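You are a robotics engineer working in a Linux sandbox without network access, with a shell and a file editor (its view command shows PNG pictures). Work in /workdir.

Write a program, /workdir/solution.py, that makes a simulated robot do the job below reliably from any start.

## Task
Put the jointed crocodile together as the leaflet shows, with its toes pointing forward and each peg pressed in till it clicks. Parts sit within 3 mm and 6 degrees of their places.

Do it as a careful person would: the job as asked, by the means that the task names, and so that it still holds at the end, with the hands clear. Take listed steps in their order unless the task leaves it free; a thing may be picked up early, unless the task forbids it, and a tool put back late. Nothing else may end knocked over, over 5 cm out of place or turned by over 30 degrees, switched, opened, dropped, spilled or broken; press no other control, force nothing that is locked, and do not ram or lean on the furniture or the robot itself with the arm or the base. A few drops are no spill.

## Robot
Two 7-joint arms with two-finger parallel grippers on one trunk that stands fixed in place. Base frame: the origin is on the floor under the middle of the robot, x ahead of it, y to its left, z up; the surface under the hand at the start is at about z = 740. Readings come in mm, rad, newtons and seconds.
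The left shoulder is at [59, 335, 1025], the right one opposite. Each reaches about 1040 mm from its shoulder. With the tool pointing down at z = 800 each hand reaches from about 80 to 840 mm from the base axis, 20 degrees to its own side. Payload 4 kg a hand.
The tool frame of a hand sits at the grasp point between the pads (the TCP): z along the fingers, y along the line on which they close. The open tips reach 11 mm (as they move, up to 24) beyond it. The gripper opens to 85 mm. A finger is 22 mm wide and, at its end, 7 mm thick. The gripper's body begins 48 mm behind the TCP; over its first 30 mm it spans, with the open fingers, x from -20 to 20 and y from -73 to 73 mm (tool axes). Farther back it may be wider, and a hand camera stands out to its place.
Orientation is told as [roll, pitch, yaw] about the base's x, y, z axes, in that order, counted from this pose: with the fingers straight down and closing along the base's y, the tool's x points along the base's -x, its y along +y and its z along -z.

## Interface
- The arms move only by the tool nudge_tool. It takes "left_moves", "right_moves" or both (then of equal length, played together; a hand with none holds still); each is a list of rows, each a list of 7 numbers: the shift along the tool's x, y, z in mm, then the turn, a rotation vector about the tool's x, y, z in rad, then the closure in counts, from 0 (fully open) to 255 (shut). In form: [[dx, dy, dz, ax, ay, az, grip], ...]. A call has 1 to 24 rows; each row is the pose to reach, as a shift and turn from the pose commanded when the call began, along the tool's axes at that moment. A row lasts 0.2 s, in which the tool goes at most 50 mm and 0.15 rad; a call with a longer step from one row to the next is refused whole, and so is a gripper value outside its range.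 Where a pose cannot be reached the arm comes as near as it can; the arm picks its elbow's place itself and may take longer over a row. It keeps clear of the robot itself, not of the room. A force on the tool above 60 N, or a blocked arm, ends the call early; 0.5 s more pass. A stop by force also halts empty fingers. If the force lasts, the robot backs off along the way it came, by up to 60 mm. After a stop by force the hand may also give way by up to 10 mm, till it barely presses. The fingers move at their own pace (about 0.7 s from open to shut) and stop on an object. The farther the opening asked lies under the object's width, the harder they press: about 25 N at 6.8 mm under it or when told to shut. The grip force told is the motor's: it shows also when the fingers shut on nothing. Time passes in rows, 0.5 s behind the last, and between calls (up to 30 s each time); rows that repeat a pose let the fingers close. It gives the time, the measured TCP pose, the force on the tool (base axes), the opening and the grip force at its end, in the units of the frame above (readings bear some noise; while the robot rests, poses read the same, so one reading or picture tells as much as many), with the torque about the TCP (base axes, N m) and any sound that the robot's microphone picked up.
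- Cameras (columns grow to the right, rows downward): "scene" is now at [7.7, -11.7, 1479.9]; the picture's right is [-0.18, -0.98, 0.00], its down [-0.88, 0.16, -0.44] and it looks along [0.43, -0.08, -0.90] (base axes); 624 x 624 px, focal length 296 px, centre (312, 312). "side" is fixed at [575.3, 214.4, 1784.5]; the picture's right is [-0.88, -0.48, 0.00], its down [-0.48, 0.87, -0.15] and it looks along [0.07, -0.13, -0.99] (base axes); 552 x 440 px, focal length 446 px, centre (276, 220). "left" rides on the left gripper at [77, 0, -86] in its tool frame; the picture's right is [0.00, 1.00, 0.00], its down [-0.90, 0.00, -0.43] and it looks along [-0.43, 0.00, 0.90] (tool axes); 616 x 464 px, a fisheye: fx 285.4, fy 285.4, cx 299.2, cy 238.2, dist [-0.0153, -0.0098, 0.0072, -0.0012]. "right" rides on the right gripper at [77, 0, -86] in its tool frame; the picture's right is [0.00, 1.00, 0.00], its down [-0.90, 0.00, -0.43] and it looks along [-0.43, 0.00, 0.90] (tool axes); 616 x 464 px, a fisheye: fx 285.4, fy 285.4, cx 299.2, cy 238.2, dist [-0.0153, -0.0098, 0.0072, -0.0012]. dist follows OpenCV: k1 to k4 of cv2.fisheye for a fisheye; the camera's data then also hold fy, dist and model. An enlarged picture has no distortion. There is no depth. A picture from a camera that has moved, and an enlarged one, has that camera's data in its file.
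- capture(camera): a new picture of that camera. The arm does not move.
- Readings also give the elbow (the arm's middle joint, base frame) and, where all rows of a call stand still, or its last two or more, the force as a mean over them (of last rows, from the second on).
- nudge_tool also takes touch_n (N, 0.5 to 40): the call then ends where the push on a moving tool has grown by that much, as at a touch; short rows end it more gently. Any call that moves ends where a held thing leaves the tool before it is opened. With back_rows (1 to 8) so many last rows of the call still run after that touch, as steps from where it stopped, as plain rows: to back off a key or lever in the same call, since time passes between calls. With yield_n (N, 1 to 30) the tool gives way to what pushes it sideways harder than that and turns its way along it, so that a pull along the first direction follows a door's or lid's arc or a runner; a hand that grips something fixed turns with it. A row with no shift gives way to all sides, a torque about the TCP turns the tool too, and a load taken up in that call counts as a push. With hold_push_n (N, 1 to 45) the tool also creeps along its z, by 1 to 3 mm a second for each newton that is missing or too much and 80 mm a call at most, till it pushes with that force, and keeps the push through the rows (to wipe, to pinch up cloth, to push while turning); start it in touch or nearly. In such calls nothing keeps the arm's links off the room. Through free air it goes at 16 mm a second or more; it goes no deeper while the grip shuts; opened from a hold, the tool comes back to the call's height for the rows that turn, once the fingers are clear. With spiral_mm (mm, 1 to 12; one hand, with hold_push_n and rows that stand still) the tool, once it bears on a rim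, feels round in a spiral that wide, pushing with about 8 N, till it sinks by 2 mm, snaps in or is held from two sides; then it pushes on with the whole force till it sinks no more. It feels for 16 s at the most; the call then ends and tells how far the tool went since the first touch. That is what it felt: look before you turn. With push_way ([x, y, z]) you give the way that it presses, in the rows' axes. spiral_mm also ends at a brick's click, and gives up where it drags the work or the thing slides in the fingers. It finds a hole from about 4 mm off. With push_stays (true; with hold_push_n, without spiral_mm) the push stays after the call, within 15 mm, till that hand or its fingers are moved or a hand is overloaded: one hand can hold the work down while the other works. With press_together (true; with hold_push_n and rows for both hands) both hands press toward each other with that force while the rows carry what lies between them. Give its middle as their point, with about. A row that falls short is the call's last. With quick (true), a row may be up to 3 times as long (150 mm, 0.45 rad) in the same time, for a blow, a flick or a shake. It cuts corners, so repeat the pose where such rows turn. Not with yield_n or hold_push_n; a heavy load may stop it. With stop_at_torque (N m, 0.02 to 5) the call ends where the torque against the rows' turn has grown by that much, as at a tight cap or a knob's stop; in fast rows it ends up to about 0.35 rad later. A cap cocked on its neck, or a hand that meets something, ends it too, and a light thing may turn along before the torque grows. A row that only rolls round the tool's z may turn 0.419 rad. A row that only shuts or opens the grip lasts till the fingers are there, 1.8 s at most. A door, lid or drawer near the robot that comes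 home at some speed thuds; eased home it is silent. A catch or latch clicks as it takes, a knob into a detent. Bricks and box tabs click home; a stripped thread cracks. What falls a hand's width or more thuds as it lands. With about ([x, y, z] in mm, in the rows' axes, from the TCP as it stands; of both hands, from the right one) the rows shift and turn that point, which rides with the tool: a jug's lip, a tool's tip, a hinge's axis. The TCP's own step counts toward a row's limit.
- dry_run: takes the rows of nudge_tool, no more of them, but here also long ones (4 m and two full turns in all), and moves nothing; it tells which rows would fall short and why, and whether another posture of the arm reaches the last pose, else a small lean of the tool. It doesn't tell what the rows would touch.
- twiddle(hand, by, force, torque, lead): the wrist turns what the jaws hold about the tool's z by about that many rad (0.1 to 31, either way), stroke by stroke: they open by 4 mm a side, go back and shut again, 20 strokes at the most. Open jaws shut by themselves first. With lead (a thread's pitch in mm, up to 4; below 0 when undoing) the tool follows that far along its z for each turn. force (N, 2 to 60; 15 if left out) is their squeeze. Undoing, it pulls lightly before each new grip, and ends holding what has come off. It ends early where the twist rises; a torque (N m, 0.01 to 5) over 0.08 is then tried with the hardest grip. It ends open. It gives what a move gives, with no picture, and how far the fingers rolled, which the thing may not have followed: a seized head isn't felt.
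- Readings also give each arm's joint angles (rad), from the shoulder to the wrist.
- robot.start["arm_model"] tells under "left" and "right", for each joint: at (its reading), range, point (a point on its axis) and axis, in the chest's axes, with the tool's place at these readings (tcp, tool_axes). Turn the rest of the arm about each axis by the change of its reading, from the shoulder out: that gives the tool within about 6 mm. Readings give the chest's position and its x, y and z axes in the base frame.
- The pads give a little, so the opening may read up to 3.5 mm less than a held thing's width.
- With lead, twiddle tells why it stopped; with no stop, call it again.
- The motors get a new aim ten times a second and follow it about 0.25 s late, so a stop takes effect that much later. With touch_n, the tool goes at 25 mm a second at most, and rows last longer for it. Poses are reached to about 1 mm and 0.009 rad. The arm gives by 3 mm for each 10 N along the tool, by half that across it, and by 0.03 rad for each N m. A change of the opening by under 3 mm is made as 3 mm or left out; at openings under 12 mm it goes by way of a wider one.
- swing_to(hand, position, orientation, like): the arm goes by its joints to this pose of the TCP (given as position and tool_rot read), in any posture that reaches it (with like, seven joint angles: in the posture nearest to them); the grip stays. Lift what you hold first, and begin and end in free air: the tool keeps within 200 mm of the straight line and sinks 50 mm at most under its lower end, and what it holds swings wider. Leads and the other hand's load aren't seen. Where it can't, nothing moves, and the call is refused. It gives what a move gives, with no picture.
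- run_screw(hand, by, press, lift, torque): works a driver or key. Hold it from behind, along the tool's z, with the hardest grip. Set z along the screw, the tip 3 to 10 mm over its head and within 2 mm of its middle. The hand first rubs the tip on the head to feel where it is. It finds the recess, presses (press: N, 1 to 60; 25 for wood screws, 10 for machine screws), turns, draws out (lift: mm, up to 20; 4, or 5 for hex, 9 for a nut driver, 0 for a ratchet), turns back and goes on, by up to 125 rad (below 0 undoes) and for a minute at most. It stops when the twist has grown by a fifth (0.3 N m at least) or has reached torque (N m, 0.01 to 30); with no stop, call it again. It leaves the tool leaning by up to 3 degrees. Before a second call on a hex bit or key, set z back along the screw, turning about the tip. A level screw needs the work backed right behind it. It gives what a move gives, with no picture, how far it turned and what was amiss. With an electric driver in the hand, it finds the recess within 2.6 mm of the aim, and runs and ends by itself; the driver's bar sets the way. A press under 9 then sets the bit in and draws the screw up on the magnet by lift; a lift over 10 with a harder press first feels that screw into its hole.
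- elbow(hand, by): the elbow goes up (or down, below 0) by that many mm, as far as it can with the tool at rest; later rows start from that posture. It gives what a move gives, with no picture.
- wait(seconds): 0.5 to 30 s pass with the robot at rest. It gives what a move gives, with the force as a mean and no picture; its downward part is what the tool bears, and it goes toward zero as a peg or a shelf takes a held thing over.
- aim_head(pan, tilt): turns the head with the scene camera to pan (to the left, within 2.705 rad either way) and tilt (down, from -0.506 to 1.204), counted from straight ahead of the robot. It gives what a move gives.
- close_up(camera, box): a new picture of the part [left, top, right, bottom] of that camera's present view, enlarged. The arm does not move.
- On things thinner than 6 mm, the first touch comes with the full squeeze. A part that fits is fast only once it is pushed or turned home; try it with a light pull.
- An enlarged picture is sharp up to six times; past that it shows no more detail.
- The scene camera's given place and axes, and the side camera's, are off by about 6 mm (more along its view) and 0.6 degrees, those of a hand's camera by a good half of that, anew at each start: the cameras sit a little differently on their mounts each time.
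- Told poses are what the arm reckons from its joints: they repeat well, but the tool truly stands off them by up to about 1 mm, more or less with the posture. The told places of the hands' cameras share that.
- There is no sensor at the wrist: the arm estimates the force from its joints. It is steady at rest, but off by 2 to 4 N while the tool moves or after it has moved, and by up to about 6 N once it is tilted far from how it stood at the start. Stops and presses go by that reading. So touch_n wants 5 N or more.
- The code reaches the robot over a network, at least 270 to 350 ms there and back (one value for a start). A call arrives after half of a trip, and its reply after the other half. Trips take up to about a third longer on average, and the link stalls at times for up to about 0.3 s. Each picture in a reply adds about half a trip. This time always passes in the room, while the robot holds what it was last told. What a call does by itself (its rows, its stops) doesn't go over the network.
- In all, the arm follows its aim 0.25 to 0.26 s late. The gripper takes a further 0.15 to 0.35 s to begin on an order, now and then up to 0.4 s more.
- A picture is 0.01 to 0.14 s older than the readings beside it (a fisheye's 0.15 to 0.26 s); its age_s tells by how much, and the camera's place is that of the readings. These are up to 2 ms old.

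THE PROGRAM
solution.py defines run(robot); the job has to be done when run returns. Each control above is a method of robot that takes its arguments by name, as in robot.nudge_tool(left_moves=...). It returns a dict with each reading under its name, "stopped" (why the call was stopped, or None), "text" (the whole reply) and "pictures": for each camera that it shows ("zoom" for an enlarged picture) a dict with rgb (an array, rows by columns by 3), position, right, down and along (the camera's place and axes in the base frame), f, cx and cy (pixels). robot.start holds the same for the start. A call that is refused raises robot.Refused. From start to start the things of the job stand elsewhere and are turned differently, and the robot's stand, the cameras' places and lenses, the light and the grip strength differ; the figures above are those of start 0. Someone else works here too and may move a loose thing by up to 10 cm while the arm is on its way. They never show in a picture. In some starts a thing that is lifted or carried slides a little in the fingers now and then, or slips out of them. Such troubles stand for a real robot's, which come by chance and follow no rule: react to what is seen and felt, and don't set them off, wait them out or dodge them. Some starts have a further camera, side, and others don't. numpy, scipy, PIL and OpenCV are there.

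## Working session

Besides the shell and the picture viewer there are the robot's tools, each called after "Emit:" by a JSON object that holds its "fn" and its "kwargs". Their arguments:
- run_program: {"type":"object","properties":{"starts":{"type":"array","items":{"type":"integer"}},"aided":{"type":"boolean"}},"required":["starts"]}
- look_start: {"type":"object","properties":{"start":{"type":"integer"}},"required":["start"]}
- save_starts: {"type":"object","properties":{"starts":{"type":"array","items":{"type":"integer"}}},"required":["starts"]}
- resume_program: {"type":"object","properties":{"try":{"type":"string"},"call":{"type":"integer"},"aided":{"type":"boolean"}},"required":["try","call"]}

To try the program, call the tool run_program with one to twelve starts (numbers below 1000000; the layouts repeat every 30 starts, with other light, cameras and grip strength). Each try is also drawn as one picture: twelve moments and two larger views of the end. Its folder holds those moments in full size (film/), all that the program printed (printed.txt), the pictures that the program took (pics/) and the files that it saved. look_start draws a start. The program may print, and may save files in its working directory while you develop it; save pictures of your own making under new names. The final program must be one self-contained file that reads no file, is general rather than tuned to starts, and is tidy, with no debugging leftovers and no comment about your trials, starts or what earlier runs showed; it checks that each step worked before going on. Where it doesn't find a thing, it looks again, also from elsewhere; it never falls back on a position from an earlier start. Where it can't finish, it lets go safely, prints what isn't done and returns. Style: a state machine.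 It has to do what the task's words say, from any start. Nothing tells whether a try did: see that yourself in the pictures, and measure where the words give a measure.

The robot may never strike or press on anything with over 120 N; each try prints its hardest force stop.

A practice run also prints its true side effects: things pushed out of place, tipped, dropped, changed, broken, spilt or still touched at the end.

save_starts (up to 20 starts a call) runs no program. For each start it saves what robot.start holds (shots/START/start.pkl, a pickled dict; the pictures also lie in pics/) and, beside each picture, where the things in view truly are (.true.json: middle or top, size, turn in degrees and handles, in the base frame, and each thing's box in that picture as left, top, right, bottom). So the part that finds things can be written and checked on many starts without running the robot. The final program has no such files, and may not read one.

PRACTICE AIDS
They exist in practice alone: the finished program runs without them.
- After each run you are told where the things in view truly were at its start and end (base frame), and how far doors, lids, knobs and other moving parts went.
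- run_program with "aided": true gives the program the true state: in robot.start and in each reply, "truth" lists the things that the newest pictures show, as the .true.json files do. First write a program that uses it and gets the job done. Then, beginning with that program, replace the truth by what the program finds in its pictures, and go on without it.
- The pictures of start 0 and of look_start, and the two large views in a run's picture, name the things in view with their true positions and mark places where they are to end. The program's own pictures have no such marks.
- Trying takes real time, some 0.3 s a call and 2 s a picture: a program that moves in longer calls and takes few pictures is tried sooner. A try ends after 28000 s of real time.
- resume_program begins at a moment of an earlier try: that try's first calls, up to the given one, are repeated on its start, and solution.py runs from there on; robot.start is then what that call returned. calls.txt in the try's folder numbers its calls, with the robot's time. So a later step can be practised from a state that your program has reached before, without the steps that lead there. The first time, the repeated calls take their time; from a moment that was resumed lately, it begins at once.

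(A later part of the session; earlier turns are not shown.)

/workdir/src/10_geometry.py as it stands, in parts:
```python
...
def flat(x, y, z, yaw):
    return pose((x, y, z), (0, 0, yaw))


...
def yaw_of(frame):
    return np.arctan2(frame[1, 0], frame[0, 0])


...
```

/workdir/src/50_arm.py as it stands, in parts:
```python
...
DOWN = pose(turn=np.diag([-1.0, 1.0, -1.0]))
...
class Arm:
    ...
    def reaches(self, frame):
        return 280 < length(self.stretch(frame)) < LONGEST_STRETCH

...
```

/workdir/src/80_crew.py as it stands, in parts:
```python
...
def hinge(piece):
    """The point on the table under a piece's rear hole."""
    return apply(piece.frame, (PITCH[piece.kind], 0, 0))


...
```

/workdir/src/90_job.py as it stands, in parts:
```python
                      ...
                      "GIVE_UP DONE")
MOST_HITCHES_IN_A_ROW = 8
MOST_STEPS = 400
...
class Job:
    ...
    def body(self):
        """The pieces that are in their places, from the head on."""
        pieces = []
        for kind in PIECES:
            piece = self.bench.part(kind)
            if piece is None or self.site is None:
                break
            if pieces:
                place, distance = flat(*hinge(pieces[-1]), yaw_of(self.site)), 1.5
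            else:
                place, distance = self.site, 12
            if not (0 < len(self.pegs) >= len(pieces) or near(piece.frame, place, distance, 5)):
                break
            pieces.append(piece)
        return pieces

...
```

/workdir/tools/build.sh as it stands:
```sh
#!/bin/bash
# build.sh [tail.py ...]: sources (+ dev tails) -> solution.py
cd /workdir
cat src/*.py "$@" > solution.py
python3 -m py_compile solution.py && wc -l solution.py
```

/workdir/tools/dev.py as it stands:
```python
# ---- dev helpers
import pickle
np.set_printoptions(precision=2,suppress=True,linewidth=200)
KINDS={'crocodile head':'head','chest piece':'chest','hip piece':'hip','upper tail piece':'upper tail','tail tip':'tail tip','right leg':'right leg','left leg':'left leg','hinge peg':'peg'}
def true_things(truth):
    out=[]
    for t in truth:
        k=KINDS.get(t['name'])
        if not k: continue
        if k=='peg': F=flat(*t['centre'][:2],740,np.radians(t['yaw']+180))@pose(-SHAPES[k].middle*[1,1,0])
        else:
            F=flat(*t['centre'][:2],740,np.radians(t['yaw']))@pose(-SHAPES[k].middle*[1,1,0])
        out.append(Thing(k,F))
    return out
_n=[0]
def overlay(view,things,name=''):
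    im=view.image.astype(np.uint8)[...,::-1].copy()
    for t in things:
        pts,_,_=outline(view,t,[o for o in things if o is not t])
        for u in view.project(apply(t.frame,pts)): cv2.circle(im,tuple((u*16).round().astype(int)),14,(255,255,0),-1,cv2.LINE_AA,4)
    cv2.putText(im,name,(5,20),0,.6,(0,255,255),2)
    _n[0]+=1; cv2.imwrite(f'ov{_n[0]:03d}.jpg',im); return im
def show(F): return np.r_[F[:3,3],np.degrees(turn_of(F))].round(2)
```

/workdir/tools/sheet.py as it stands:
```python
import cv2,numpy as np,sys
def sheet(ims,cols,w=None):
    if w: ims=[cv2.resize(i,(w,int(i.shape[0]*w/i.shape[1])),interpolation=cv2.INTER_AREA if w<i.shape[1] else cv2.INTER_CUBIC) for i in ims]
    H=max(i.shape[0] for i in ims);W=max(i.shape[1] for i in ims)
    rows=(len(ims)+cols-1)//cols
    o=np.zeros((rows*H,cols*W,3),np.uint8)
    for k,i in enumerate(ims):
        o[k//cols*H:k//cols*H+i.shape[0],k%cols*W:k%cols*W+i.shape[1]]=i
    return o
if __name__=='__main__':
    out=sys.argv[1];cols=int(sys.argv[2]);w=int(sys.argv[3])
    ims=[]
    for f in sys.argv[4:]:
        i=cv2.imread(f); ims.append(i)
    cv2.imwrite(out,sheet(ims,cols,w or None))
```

```bash
cd /workdir; wc -l runs/019_start25/log.txt; grep -v "collect" runs/019_start25/log.txt | cut -c1-190 | sed -n 1,150p
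```

```text
584 runs/019_start25/log.txt
[   0      0] SURVEY (real 0)
[  30     56] CALIBRATE (real 38)
[  34     69]    feel left [ -0.   -0.  -34.5] 6N left 15.6
[  35     71]   table left 0.12
[  46     89]   hand_eye head 5 [-0.27  1.1   2.17 -0.34  0.5  -0.51] 0.21
[  51    106]    feel right [ -0.  -0. -35.] 6N left 14.8
[  52    108]   table right -0.18
[  63    126]   hand_eye tail tip 5 [ 3.58 -0.75 -4.45  0.01  0.24 -0.02] 0.17
[  65    131]    measure chest True s=0.95 d=[12.81 -0.74 -0.58]
[  67    134]    measure left leg True s=0.98 d=[ 9.53 11.56 -0.85]
[  69    136]    measure right leg True s=0.97 d=[-6.11 17.73 -0.32]
[  71    139]    measure tail tip True s=0.94 d=[-10.4   -8.43  -0.68]
[  73    141]    measure right leg True s=0.98 d=[-16.05   3.69  -0.27]
[  76    150]    measure left leg True s=1.00 d=[  0.9  -15.1   -0.38]
[  78    154]    measure hip True s=0.95 d=[-3.61  9.33 -0.55]
[  80    158]    measure upper tail True s=1.00 d=[-1.86  0.86  1.11]
[  82    160]    measure head True s=0.96 d=[-3.01 -7.67 -0.54]
[  82    160]   scene fix [ 3.52  1.51  6.61 -0.65 -0.31  0.83] [0.7 0.6 0.6 0.4 1.3 0.8 0.1 7.  1.2]
[  82    160] SURVEY (real 96)
[  88    164] MOVE_ASIDE (real 103)
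[  88    164]   pick left ('hip', 0, 0, 0) effort 0.0 at [380.79  79.19  60.06] stretch 412 crowd 0.0
[  91    174]    measure hip True s=0.91 d=[-0.15 -0.09  0.13]
[  93    181]    feel left [ -0.   -0.  -27.3] 6N left -0.4
[  94    182]    squeeze 56 -> 56.0 force 33.6
[  95    182]    measure hip True s=0.88 d=[ 0.   -0.57  0.22]
[  96    185]   set_down at [594.17 163.66  60.4 ]
[  97    187]    ! nudge_tool stopped in row 8 (left hand): the held thing left the tool; the commanded pose is now the measured one []
[  97    187] HITCH the hip left the left hand
[  97    187]    picture 1
[  97    187] RECOVER (real 115)
[  99    194] SURVEY (real 118)
[ 101    194] MOVE_ASIDE (real 120)
[ 101    194]   pick left ('hip', 1, 0, 0) effort 0.5 at [514.45 168.3    1.32] stretch 513 crowd 0.0
[ 104    201]    measure hip True s=0.96 d=[-0.74  0.21  0.22]
[ 108    210]    feel left [ -0.   -0.  -27.2] 6N left 0.4
[ 109    211]    squeeze 78 -> 77.2 force 33.6
[ 110    211]    measure hip True s=0.87 d=[0.76 0.05 0.01]
[ 111    213]   set_down at [579.93 187.27   1.49]
[ 116    224]    feel left [ -0.   -0.  -32.3] 6N left 4.3 load z -0.1
[ 119    226]    measure hip True s=0.95 d=[0.04 0.17 0.04]
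[ 119    226]   joints [ 0.2   0.86 -0.1   1.38  0.1   0.9   1.22]
[ 119    226] SURVEY (real 141)
[ 122    232] PICK (real 145)
[ 122    232]   pick left ('head', 0, 0, 0) effort 0.0 at [391.6  238.67 -71.71] stretch 342 crowd 0.0
[ 125    238]    measure head True s=1.00 d=[-0.15 -0.66  0.03]
[ 129    247]    feel left [ -0.  -0. -27.] 6N left -0.2
[ 130    248]    squeeze 46 -> 46.0 force 33.8
[ 131    248]    measure head True s=0.94 d=[-0.32 -1.31 -0.58]
[ 132    251] PLACE_HEAD (real 156)
[ 132    251]   set_down at [380. 192. -45.]
[ 136    260]    feel left [ -0.   -0.  -32.2] 6N left 4.8 load z -0.0
[ 139    263]    measure head True s=0.99 d=[0.27 0.22 0.02]
[ 139    263]   joints [ 0.76  0.52  0.5   2.21 -0.49  0.53 -2.25]
[ 139    263] SURVEY (real 167)
[ 141    273]    swing_to left
[ 142    273] PICK (real 172)
[ 142    273]   pick right ('chest', 0, 0, 0) effort 0.0 at [ 360.88 -172.86  158.59] stretch 329 crowd 0.0
[ 145    278]    measure chest True s=0.93 d=[0.64 0.71 0.05]
[ 147    285]    feel right [ -0.  -0. -27.] 6N left 0.0
[ 148    287]    squeeze 56 -> 56.0 force 33.5
[ 149    287]    measure chest True s=0.84 d=[ 0.89 -0.97  0.02]
[ 150    289] JOIN (real 182)
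[ 152    294]    load chest s=0.81 d=[-0.03  0.02  0.1   0.05 -0.03  0.15] free=[-0.05  0.12  0.13  0.51 -0.07  0.17] 0.79
[ 152    294]    measure head True s=0.95 d=[-0.89 -0.44  0.06]
[ 156    304]    feel right [ -0.   -0.  -30.4] 6N left 3.9 load z 0.3
[ 158    305]    load chest s=0.83 d=[ 0.1  -0.06  0.09  0.05 -0.02 -0.1 ] free=[ 0.05  0.02  0.18  0.41 -0.02 -0.05] 0.81
[ 158    305]    measure head True s=0.97 d=[-0.12 -0.43 -0.01]
[ 160    310]    feel right [-10.7  10.7  -0. ] 6N left 0.4 load z 1.2
[ 161    310]    load chest s=0.75 d=[-0.15  0.02  0.14  0.04 -0.01  0.18] free=[-0.66 -0.08  0.83 -0.08  0.25  0.16] 0.78
[ 161    310]    measure head True s=0.99 d=[-0.52  0.01 -0.04]
[ 165    315]    measure head True s=0.98 d=[ 0.32  0.25 -0.1 ]
[ 166    315]    measure chest True s=0.82 d=[ 0.71  0.62 -0.3 ]
[ 166    315]   body [[1.1, -0.0, -0.0]] legs []
[ 166    315] SURVEY (real 206)
[ 168    322] PICK (real 210)
[ 168    322]   pick left ('peg', 0, 0, 0) effort 0.0 at [318.16  22.71  72.66] stretch 417 crowd 0.0
[ 171    327]    measure peg True s=1.00 d=[-0.33  0.17  0.01]
[ 173    334]    feel left [ -0.   -0.  -27.4] 6N left -0.2
[ 174    335]    squeeze 6 -> 6.0 force 32.4
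[ 175    335]    measure peg True s=0.93 d=[ 0.07 -0.25 -0.16]
[ 176    338] PIN (real 218)
[ 177    343]    ! nudge_tool stopped in row 22 (left hand): the held thing left the tool; the commanded pose is now the measured one []
[ 177    343] HITCH the peg left the left hand
[ 177    343]    picture 2
[ 177    343] RECOVER (real 222)
[ 179    349] SURVEY (real 224)
[ 181    349] PICK (real 226)
[ 181    349]   pick right ('peg', 0, 0, 0) effort 0.0 at [479.53  32.96 108.55] stretch 556 crowd 0.0
[ 184    357]    measure peg True s=1.00 d=[0.65 0.86 0.45]
[ 186    363]    feel right [ -0.   -0.  -26.5] 6N left -0.1
[ 187    364]    squeeze 6 -> 6.0 force 32.1
[ 188    364]    measure peg True s=1.00 d=[ 0.01  0.14 -0.51]
[ 189    367] PIN (real 236)
[ 192    371]    load peg s=1.00 d=[-0.13  0.03 -0.37 -0.06 -0.53  0.22] free=[-0.15  0.02 -0.42 -0.13 -0.52  0.23] 1.00
[ 198    384]    feel left [  0.8 -20.5 -20.5] 8N left 0.5
[ 199    386]    squeeze 13.0 -> 12.8 force 34.3
[ 205    399]    load peg s=0.78 d=[-1.4  -0.87  0.35  0.15  0.59 -0.11] free=[-1.52 -0.77  0.35  0.38  0.59 -0.06] 0.79
[ 205    399]    measure chest True s=0.90 d=[ 1.36  0.63 -0.05]
[ 209    403]    measure chest True s=0.96 d=[-0.91 -0.06  0.04]
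[ 213    411]    feel left [ -0.   -0.  -31.3] 12N left 9.9 load z 27.6
[ 214    414]    ! nudge_tool  ['heard: snap']
[ 214    414]    feel left [ -0.   -0.  -10.2] 22N left 5.7 load z 23.3
[ 217    417]    measure chest True s=0.90 d=[ 0.96  1.   -1.24]
[ 218    417]    measure head True s=0.93 d=[2.16 1.3  0.31]
[ 218    417]   body [[0.3, 0.3, -1.6]] legs []
[ 218    417] SURVEY (real 278)
[ 221    426]    swing_to left
[ 222    426] PICK (real 282)
[ 222    426]   pick left ('hip', 0, 0, 0) effort 0.0 at [580.76 186.79   1.64] stretch 566 crowd 0.0
[ 225    434]    measure hip True s=0.90 d=[-0.43 -0.32  0.08]
[ 228    441]    feel left [ -0.   -0.  -26.6] 6N left -0.5
[ 229    443]    squeeze 56 -> 56.0 force 33.6
[ 230    443]    measure hip True s=0.87 d=[-0.23 -0.27  0.09]
[ 231    445] JOIN (real 292)
[ 233    447]    load hip s=0.83 d=[ 0.05  0.   -0.09  0.04 -0.02  0.  ] free=[ 0.14  0.06 -0.25  0.31 -0.11  0.01] 0.85
[ 233    447]    measure chest True s=0.68 d=[-0.52 -0.81  0.24]
[ 237    456]    feel left [ -0.   -0.  -31.2] 6N left 3.7 load z -0.1
[ 239    458]    load hip s=0.83 d=[ 0.03 -0.01 -0.14  0.03 -0.02 -0.03] free=[ 0.17  0.05 -0.38  0.29 -0.16 -0.02] 0.83
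[ 239    458]    measure chest True s=0.90 d=[-0.09  0.11 -0.01]
[ 243    464]    feel left [-10.   10.3  -0. ] 6N left 0.5 load z 0.6
[ 244    464]    load hip s=0.76 d=[ 0.01 -0.06 -0.06  0.01 -0.04  0.1 ] free=[ 0.21 -0.03 -0.32  0.11 -0.19  0.1 ] 0.77
[ 244    464]    measure chest True s=0.91 d=[ 0.06 -0.19  0.02]
[ 245    466]    feel left [-0.1  0.9 -0. ] 6N left 0.1 load z 0.4
[ 246    466]    load hip s=0.78 d=[ 0.04  0.04 -0.05  0.02 -0.04 -0.07] free=[ 0.21  0.04 -0.28  0.09 -0.16 -0.04] 0.79
[ 246    466]    measure chest True s=0.91 d=[ 0.15 -0.06  0.01]
[ 250    471]    measure chest True s=0.92 d=[-0.08  0.25  0.05]
[ 251    471]    measure hip True s=0.87 d=[0.68 0.24 0.14]
[ 251    471]   body [[-0.2, -0.4, -1.3], [0.6, -1.8, 0.3]] legs []
[ 251    471] SURVEY (real 317)
[ 253    480]    swing_to left
[ 254    480] PICK (real 322)
[ 254    480]   pick right ('peg', 0, 0, 0) effort 0.0 at [ 323.9  -242.92  -54.34] stretch 281 crowd 0.0
[ 257    485]    measure peg True s=1.00 d=[1.42 0.04 0.29]
[ 259    492]    feel right [ -0.   -0.  -26.6] 6N left 0.3
[ 260    493]    squeeze 6 -> 6.0 force 31.9
[ 261    493]    measure peg True s=1.00 d=[-0.18 -0.09 -0.26]
[ 262    496] PIN (real 329)
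[ 265    503]    load peg s=1.00 d=[-0.19  0.08 -0.31 -0.11 -0.53  0.25] free=[-0.2   0.06 -0.34 -0.33 -0.54  0.25] 1.00
[ 269    515]    feel left [ -0.1 -20.3 -22.1] 8N left -0.4
[ 270    516]    squeeze 13.0 -> 12.8 force 33.8
[ 274    528]    swing_to right
[ 277    533]    load peg s=0.86 d=[-2.02 -0.55 -0.33  0.09  0.7  -0.01] free=[-2.23 -0.39 -0.33  0.37  0.7   0.08] 0.86
[ 277    533]    measure hip True s=0.85 d=[-0.12  0.52 -0.23]
[ 280    536]    measure hip True s=0.92 d=[-0.29 -0.01 -0.13]
[ 282    542]    feel left [ -0.   -0.  -31.4] 12N left 11.8 load z 29.6
[ 283    545]    ! nudge_tool  ['heard: snap']
[ 283    545]    feel left [ -0.   -0.  -12.2] 22N left 5.4 load z 23.0
[ 286    548]    measure hip True s=0.89 d=[-0.29  0.13  0.01]
[ 287    548]    measure chest True s=0.89 d=[ 0.13  0.78 -0.14]
[ 287    548]   body [[-0.0, 0.3, -1.4], [-0.1, -1.1, -0.1]] legs []
```

View /workdir/runs/019_start25/film.png

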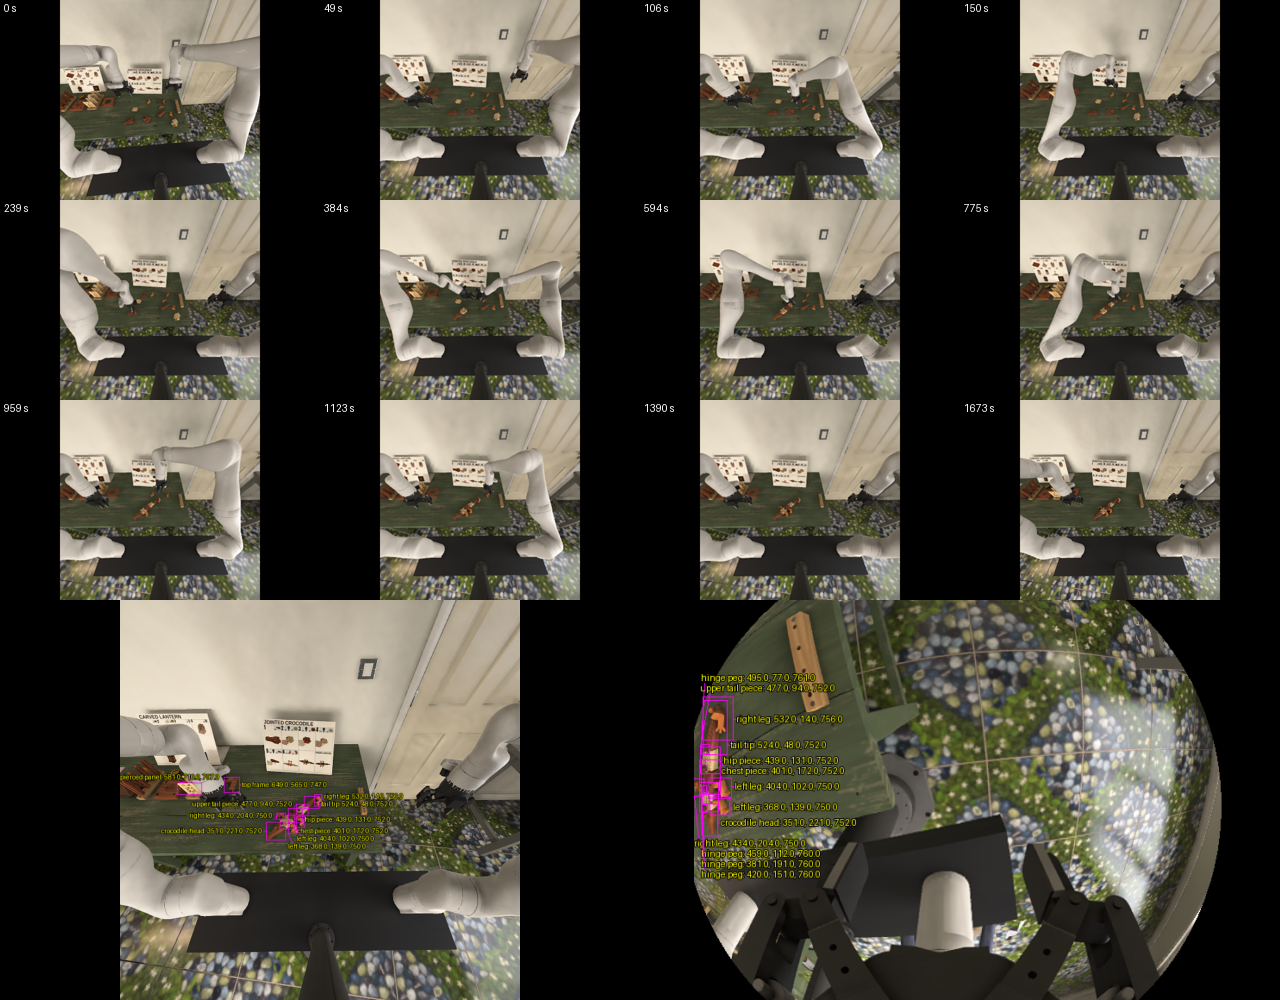

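```bash
cd /workdir; grep -v -E "collect|SURVEY|swing_to|squeeze|measure (peg|.* leg) |feel .* -2[67]\.[0-9]\] 6N left -?0" runs/019_start25/log.txt | cut -c1-170 | awk -F'[][ ]+' '$2>300' | sed -n 1,105p; ls runs/019_start25/*.jpg | wc -l; ls runs/019_start25/pics | tail -3
```

```text
[ 302    580]    load upper tail s=0.87 d=[-0.04  0.16  0.09  0.07 -0.07 -0.21] free=[ 0.07  0.41 -0.11  0.97 -0.26 -0.29] 0.86
[ 302    580]    measure hip True s=0.73 d=[ 0.54 -0.16  0.22]
[ 304    588]    feel left [ -0.  -0. -31.] 6N left 4.1 load z 0.1
[ 306    589]    load upper tail s=0.85 d=[ 0.04 -0.13  0.13  0.03 -0.13  0.17] free=[ 0.16 -0.01 -0.11  0.49 -0.39  0.12] 0.85
[ 306    589]    measure hip True s=0.82 d=[ 0.02 -0.44  0.07]
[ 309    594]    feel left [-10.6  10.6  -0. ] 6N left 0.4 load z 0.6
[ 310    594]    load upper tail s=0.80 d=[-0.12  0.01  0.01  0.03 -0.07  0.03] free=[ 0.08  0.46 -0.29  1.18 -0.26 -0.29] 0.82
[ 310    594]    measure hip True s=0.82 d=[-0.14  0.05 -0.14]
[ 314    599]    measure hip True s=0.83 d=[-0.17  0.54 -0.02]
[ 315    599]    measure upper tail True s=0.89 d=[0.89 0.99 0.  ]
[ 315    599]   body [[-0.0, 0.3, -1.4], [0.2, -1.1, 0.1], [1.2, -0.5, -0.0]] legs []
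[ 318    609] PICK (real 410)
[ 318    609]   pick right ('peg', 0, 0, 0) effort 0.0 at [ 616.57 -170.49 -142.54] stretch 597 crowd 0.0
[ 323    623]    feel right [ -0.  -0. -27.] 6N left -0.1
[ 326    627] PIN (real 420)
[ 330    637]    load peg s=1.00 d=[-0.21  0.06 -0.32 -0.17 -0.39  0.22] free=[-0.23  0.02 -0.35 -0.52 -0.39  0.23] 1.00
[ 334    649]    feel left [ -0.1 -20.9 -21. ] 8N left -0.6
[ 342    668]    load peg s=0.80 d=[-2.3  -0.83  0.43  0.23  0.82  0.29] free=[-2.65 -0.48  0.44  1.13  0.8   0.48] 0.82
[ 342    668]    measure upper tail True s=0.95 d=[-0.45 -0.75 -0.13]
[ 346    672]    measure upper tail True s=0.93 d=[-0.28  0.12  0.05]
[ 350    681]    feel left [ -0.   -0.  -31.8] 12N left 12.5 load z 29.7
[ 351    684]    feel left [ -0.   -0.  -12.3] 22N left 7.3 load z 25.0
[ 352    686]    ! nudge_tool  ['heard: snap']
[ 352    686]    feel left [-0.  -0.  -7.6] 36N left 3.2 load z 20.2
[ 355    689]    measure upper tail True s=0.86 d=[ 0.65  0.23 -0.06]
[ 356    689]    measure hip True s=0.88 d=[ 0.34  0.4  -0.19]
[ 356    689]   body [[-0.0, 0.3, -1.4], [0.5, -0.7, -0.1], [1.1, -0.9, -0.2]] legs []
[ 360    697] PICK (real 477)
[ 360    697]   pick right ('tail tip', 0, 0, 0) effort 0.0 at [417.32 -17.01 -53.48] stretch 480 crowd 0.0
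[ 363    704]    measure tail tip True s=0.99 d=[ 0.38 -0.09 -0.11]
[ 367    713]    measure tail tip True s=1.00 d=[ 0.12 -0.03  0.15]
[ 368    715] JOIN (real 486)
[ 370    717]    load tail tip s=0.92 d=[ 0.03  0.02 -0.18  0.03  0.04  0.23] free=[ 0.05  0.12 -0.55  0.47  0.56  0.29] 0.93
[ 370    717]    measure upper tail True s=0.92 d=[-0.8  -0.4   0.03]
[ 373    726]    feel right [ -0.   -0.  -30.6] 6N left 4.4 load z 0.0
[ 375    726]    load tail tip s=0.94 d=[ 0.11 -0.06 -0.21  0.02 -0.01 -0.11] free=[ 0.28 -0.01 -0.78  0.24  0.14 -0.04] 0.96
[ 375    726]    measure upper tail True s=0.82 d=[-0.48 -0.43 -0.04]
[ 379    733]    feel right [-10.5  10.   -0. ] 6N left 0.3 load z 0.3
[ 380    733]    load tail tip s=0.86 d=[ 0.02 -0.02 -0.16 -0.01  0.01  0.04] free=[ 0.5   0.09 -0.97  0.31 -0.19  0.02] 0.89
[ 380    733]    measure upper tail True s=0.97 d=[ 0.13 -0.21  0.08]
[ 384    738]    measure upper tail True s=0.96 d=[ 0.33  0.19 -0.11]
[ 385    738]    measure tail tip True s=0.95 d=[ 0.24  0.3  -0.04]
[ 385    738]   body [[-0.0, 0.3, -1.4], [0.5, -0.7, -0.1], [0.3, -1.7, -0.2], [0.1, -1.9, -0.0]] legs []
[ 388    744] PICK (real 508)
[ 388    744]   pick left ('tail tip', 0, 0, 0) effort 0.0 at [495.16  75.9  -44.85] stretch 543 crowd 0.0
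[ 391    752]    measure tail tip True s=0.98 d=[0.77 0.72 0.21]
[ 395    760]    measure tail tip True s=0.97 d=[-0.07 -0.81  0.21]
[ 396    762] JOIN (real 518)
[ 398    763]    load tail tip s=0.88 d=[ 0.07  0.06 -0.14  0.04  0.02  0.09] free=[ 0.09  0.28 -0.43  0.91  0.35  0.12] 0.88
[ 398    763]    measure upper tail True s=0.90 d=[-2.27 -0.52  0.04]
[ 401    772]    feel left [ -0.   -0.  -30.7] 6N left 4.1 load z -0.2
[ 403    773]    load tail tip s=0.91 d=[ 0.02  0.02 -0.23  0.03  0.   -0.03] free=[ 0.18  0.21 -0.69  0.68  0.05 -0.04] 0.93
[ 403    773]    measure upper tail True s=0.75 d=[ 0.03 -0.41  0.1 ]
[ 405    778]    feel left [-10.5  10.7  -0. ] 6N left -0.1 load z 1.1
[ 406    778]    load tail tip s=0.88 d=[-0.01 -0.01 -0.18 -0.    0.03  0.03] free=[ 0.37 -0.09 -0.76 -0.17 -0.15  0.06] 0.85
[ 406    778]    measure upper tail True s=0.97 d=[-0.18  0.06 -0.12]
[ 410    783]    measure upper tail True s=0.95 d=[0.22 0.27 0.01]
[ 411    783]    measure tail tip True s=0.95 d=[-0.07  0.14 -0.06]
[ 411    783]   body [[-0.0, 0.3, -1.4], [0.5, -0.7, -0.1], [0.8, -0.9, -0.4], [0.2, -1.5, -0.2]] legs []
[ 413    789] PICK (real 539)
[ 413    789]   pick right ('peg', 0, 0, 0) effort 0.0 at [600.63 -13.69 106.76] stretch 629 crowd 0.0
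[ 423    808] PIN (real 548)
[ 426    812]    load peg s=1.00 d=[ 1.45 -0.29  2.02 -0.18 -3.09  0.18] free=[ 1.99 -0.36  2.89 -0.5  -4.02  0.15] 0.98
[ 431    825]    feel left [ -0.5 -19.8 -22.7] 8N left 0.1
[ 439    843]    load peg s=0.89 d=[-3.04 -0.93 -1.63  0.2   1.99 -0.09] free=[-3.4  -0.65 -1.63  0.65  2.05  0.09] 0.86
[ 439    843]    measure tail tip True s=0.86 d=[-0.19  0.18  0.12]
[ 443    847]    measure tail tip True s=0.92 d=[-0.25 -0.04 -0.18]
[ 447    856]    feel left [ -0.   -0.  -30.8] 12N left 10.5 load z 27.7
[ 448    858]    ! nudge_tool  ['heard: snap']
[ 448    858]    feel left [ -0.   -0.  -10.3] 22N left 6.3 load z 24.0
[ 451    861]    measure tail tip True s=0.84 d=[-1.31  0.1  -0.23]
[ 452    861]    measure upper tail True s=0.90 d=[-2.1  -0.59  0.32]
[ 452    861]   body [[-0.0, 0.3, -1.4], [0.5, -0.7, -0.1], [-1.3, -1.5, -0.0], [-1.5, -1.2, -0.5]] legs []
[ 456    873] PICK (real 600)
[ 456    873]   pick right ('left leg', 0, 0, 0) effort 0.0 at [ 405.31 -152.69  110.67] stretch 429 crowd 0.0
[ 466    892] ADD_LEG (real 610)
[ 469    900]    load left leg s=0.83 d=[-0.12 -0.07 -0.11 -0.03  0.03  0.16] free=[ 0.03 -0.55 -1.1  -0.53  0.47  0.02] 0.78
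[ 469    900]    measure chest True s=0.91 d=[-1.68 -0.98  0.31]
[ 473    904]    load left leg s=0.83 d=[-0.   -0.05 -0.13 -0.03  0.02  0.05] free=[ 0.14 -0.47 -1.   -0.51  0.38 -0.12] 0.80
[ 473    904]    measure chest True s=0.93 d=[0.13 0.04 0.02]
[ 475    910]    feel right [ -0.  -0. -27.] 6N left 4.8 load z -0.3
[ 478    913]    measure chest True s=0.94 d=[-0.28  0.05  0.25]
[ 479    913]   body [[-1.9, -0.5, -0.8], [0.5, -0.7, -0.1], [-1.3, -1.5, -0.0], [-1.5, -1.2, -0.5]] legs [[0.5, -0.5, 0.5]]
[ 482    919] PICK (real 631)
[ 482    919]   pick right ('right leg', 0, 0, 0) effort 0.0 at [522.78 -75.48   1.05] stretch 550 crowd 0.0
[ 489    935]    feel right [ -0.  -0. -27.] 6N left 0.0
[ 492    938] ADD_LEG (real 641)
[ 493    941]    ! nudge_tool stopped in row 8 (right hand): the held thing left the tool; the commanded pose is now the measured one []
[ 493    941] HITCH the right leg left the right hand
[ 493    941]    picture 3
[ 493    941] RECOVER (real 643)
[ 534   1008] PICK (real 690)
[ 534   1008]   pick left ('left leg', 0, 0, 0) effort 0.0 at [642.12  86.27 -93.32] stretch 602 crowd 0.0
[ 544   1026] ADD_LEG (real 702)
[ 546   1029]    load left leg s=0.81 d=[-0.05  0.05 -0.08 -0.06  0.02  0.06] free=[ 0.18 -0.37 -0.95 -0.64  0.16 -0.2 ] 0.75
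[ 546   1029]    measure hip True s=0.81 d=[-1.5  -0.18  0.15]
[ 549   1032]    load left leg s=0.83 d=[-0.01  0.   -0.01 -0.06  0.02  0.01] free=[ 0.12 -0.25 -0.53 -0.52  0.12 -0.18] 0.79
[ 549   1032]    measure hip True s=0.81 d=[ 0.05 -0.22  0.07]
[ 551   1038]    feel left [ -0.  -0. -27.] 6N left 5.0 load z -0.2
[ 554   1041]    measure hip True s=0.83 d=[-0.13 -0.19 -0.33]
[ 555   1041]   body [[0.4, 1.0, -1.1], [-1.1, -1.3, -0.2], [-1.3, -1.5, -0.0], [-1.5, -1.2, -0.5]] legs [[-1.6, -1.9, 0.8], [0.3, -0.8, -0.4]]
[ 596   1114] PICK (real 769)
[ 596   1114]   pick right ('right leg', 0, 0, 0) effort 0.0 at [ 624.88 -102.23   62.08] stretch 591 crowd 0.0
[ 604   1131]    feel right [ -0.  -0. -27.] 6N left -1.1
[ 607   1135] ADD_LEG (real 780)
11
983_zoom.png
986_zoom.json
986_zoom.png
```

```bash
cd /workdir; sed -n '/493    941\] RECOVER/,/534   1008/p' runs/019_start25/log.txt | cut -c1-120 | sed -n '1,5p;15,20p'; ls runs/019_start25/pics/*.png | awk -F/ '{print $NF}' | awk -F_ '$1>520 && $1<585' | tr '\n' ' '; head -c 600 runs/019_start25/calls.txt; grep -n "held thing" runs/019_start25/calls.txt | cut -c1-200
```

```text
[ 493    941] RECOVER (real 643)
[ 495    946] SURVEY (real 645)
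[ 497    946]    collect [515.  -3.] +[] missing {'right leg': 1}
[ 498    946]    collect [ 620. -120.] +[] missing {'right leg': 1}
[ 499    946]    collect [620. 120.] +[] missing {'right leg': 1}
[ 509    946]    collect [870. 360.] +[] missing {'right leg': 1}
[ 512    961]    collect [515.  -3.] +[] missing {'right leg': 1}
[ 514    964]    collect [ 620. -120.] +[] missing {'right leg': 1}
[ 518    976]    collect [620. 120.] +[] missing {'right leg': 1}
[ 521    983]    collect [ 620. -360.] +[] missing {'right leg': 1}
[ 524    990]    collect [620. 360.] +[] missing {'right leg': 1}
521_zoom.png 525_zoom.png 531_zoom.png 532_zoom.png 534_zoom.png 535_zoom.png 538_zoom.png 544_zoom.png 549_zoom.png 550_zoom.png 551_zoom.png 552_zoom.png 553_zoom.png 554_zoom.png 555_zoom.png 556_zoom.png 557_zoom.png 558_zoom.png 559_zoom.png 560_zoom.png 561_zoom.png 562_zoom.png 566_zoom.png 568_zoom.png 572_zoom.png 575_zoom.png 578_zoom.png 580_zoom.png 582_zoom.png 1 5.5 s nudge_tool
2 7.4 s nudge_tool
3 13.0 s nudge_tool
4 15.1 s nudge_tool
5 16.5 s aim_head
6 16.9 s capture
7 17.4 s close_up
8 18.1 s close_up
9 19.9 s close_up
10 21.4 s close_up
11 22.2 s close_up
12 23.1 s close_up
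13 25.1 s close_up
14 26.7 s close_up
15 27.3 s close_up
16 27.9 s close_up
17 28.5 s close_up
18 29.1 s close_up
19 29.7 s close_up
20 33.8 s nudge_tool
21 34.1 s close_up
22 38.6 s nudge_tool
23 41.4 s nudge_tool
24 41.8 s close_up
25 46.2 s nudge_tool
26 49.2 s nudge_tool
27 49.6 s close_up
28 53.3 s nudge_tool
29 56.2 s nudge_tool
30 56.7 s close_up
31 60.9 s nudge_tool
```

```bash
cd /workdir; python3 tools/sheet.py view/a.png 3 480 runs/019_start25/pics/{550,566,568}_zoom.png runs/019_start25/ov00{1,2,3}.jpg
```

```text
(no output)
```

View /workdir/view/a.png

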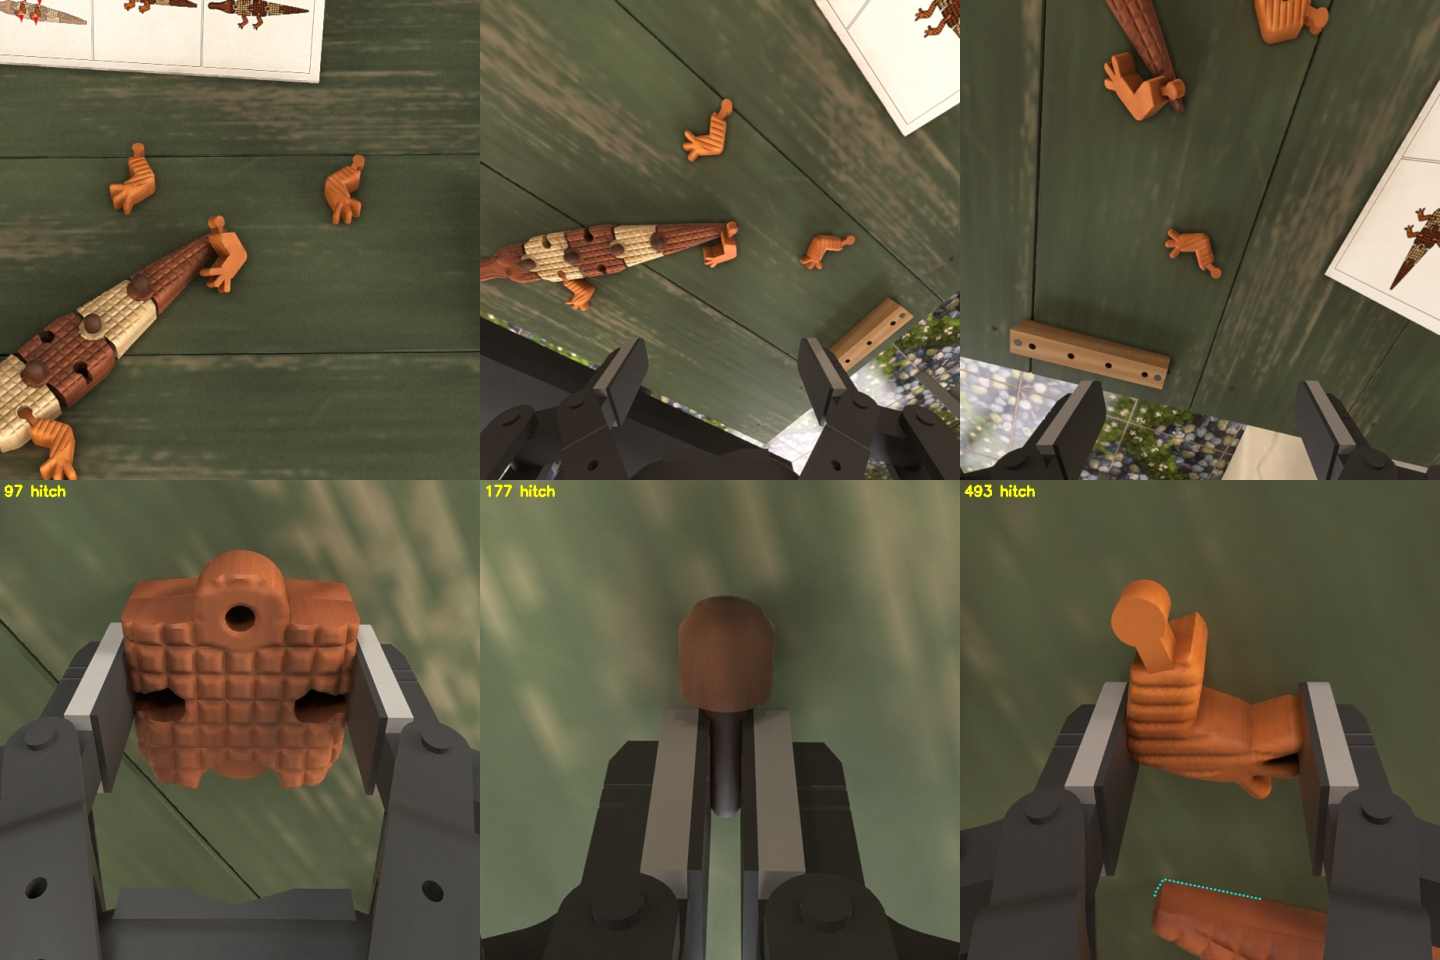

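```bash
cd /workdir
python3 - <<'E'
s=open('src/90_job.py').read()
s=s.replace("place, distance = flat(*hinge(pieces[-1]), yaw_of(self.site)), 1.5","place, distance = flat(*hinge(pieces[-1]), yaw_of(self.site)), 4")
s=s.replace("MOST_HITCHES_IN_A_ROW = 8","MOST_HITCHES_IN_A_ROW = 4")
open('src/90_job.py','w').write(s)
s=open('src/50_arm.py').read()
s=s.replace("return 280 < length","return 250 < length")
open('src/50_arm.py','w').write(s)
E
tools/build.sh tools/dev.py tools/log.py
```

```text
1706 solution.py
```

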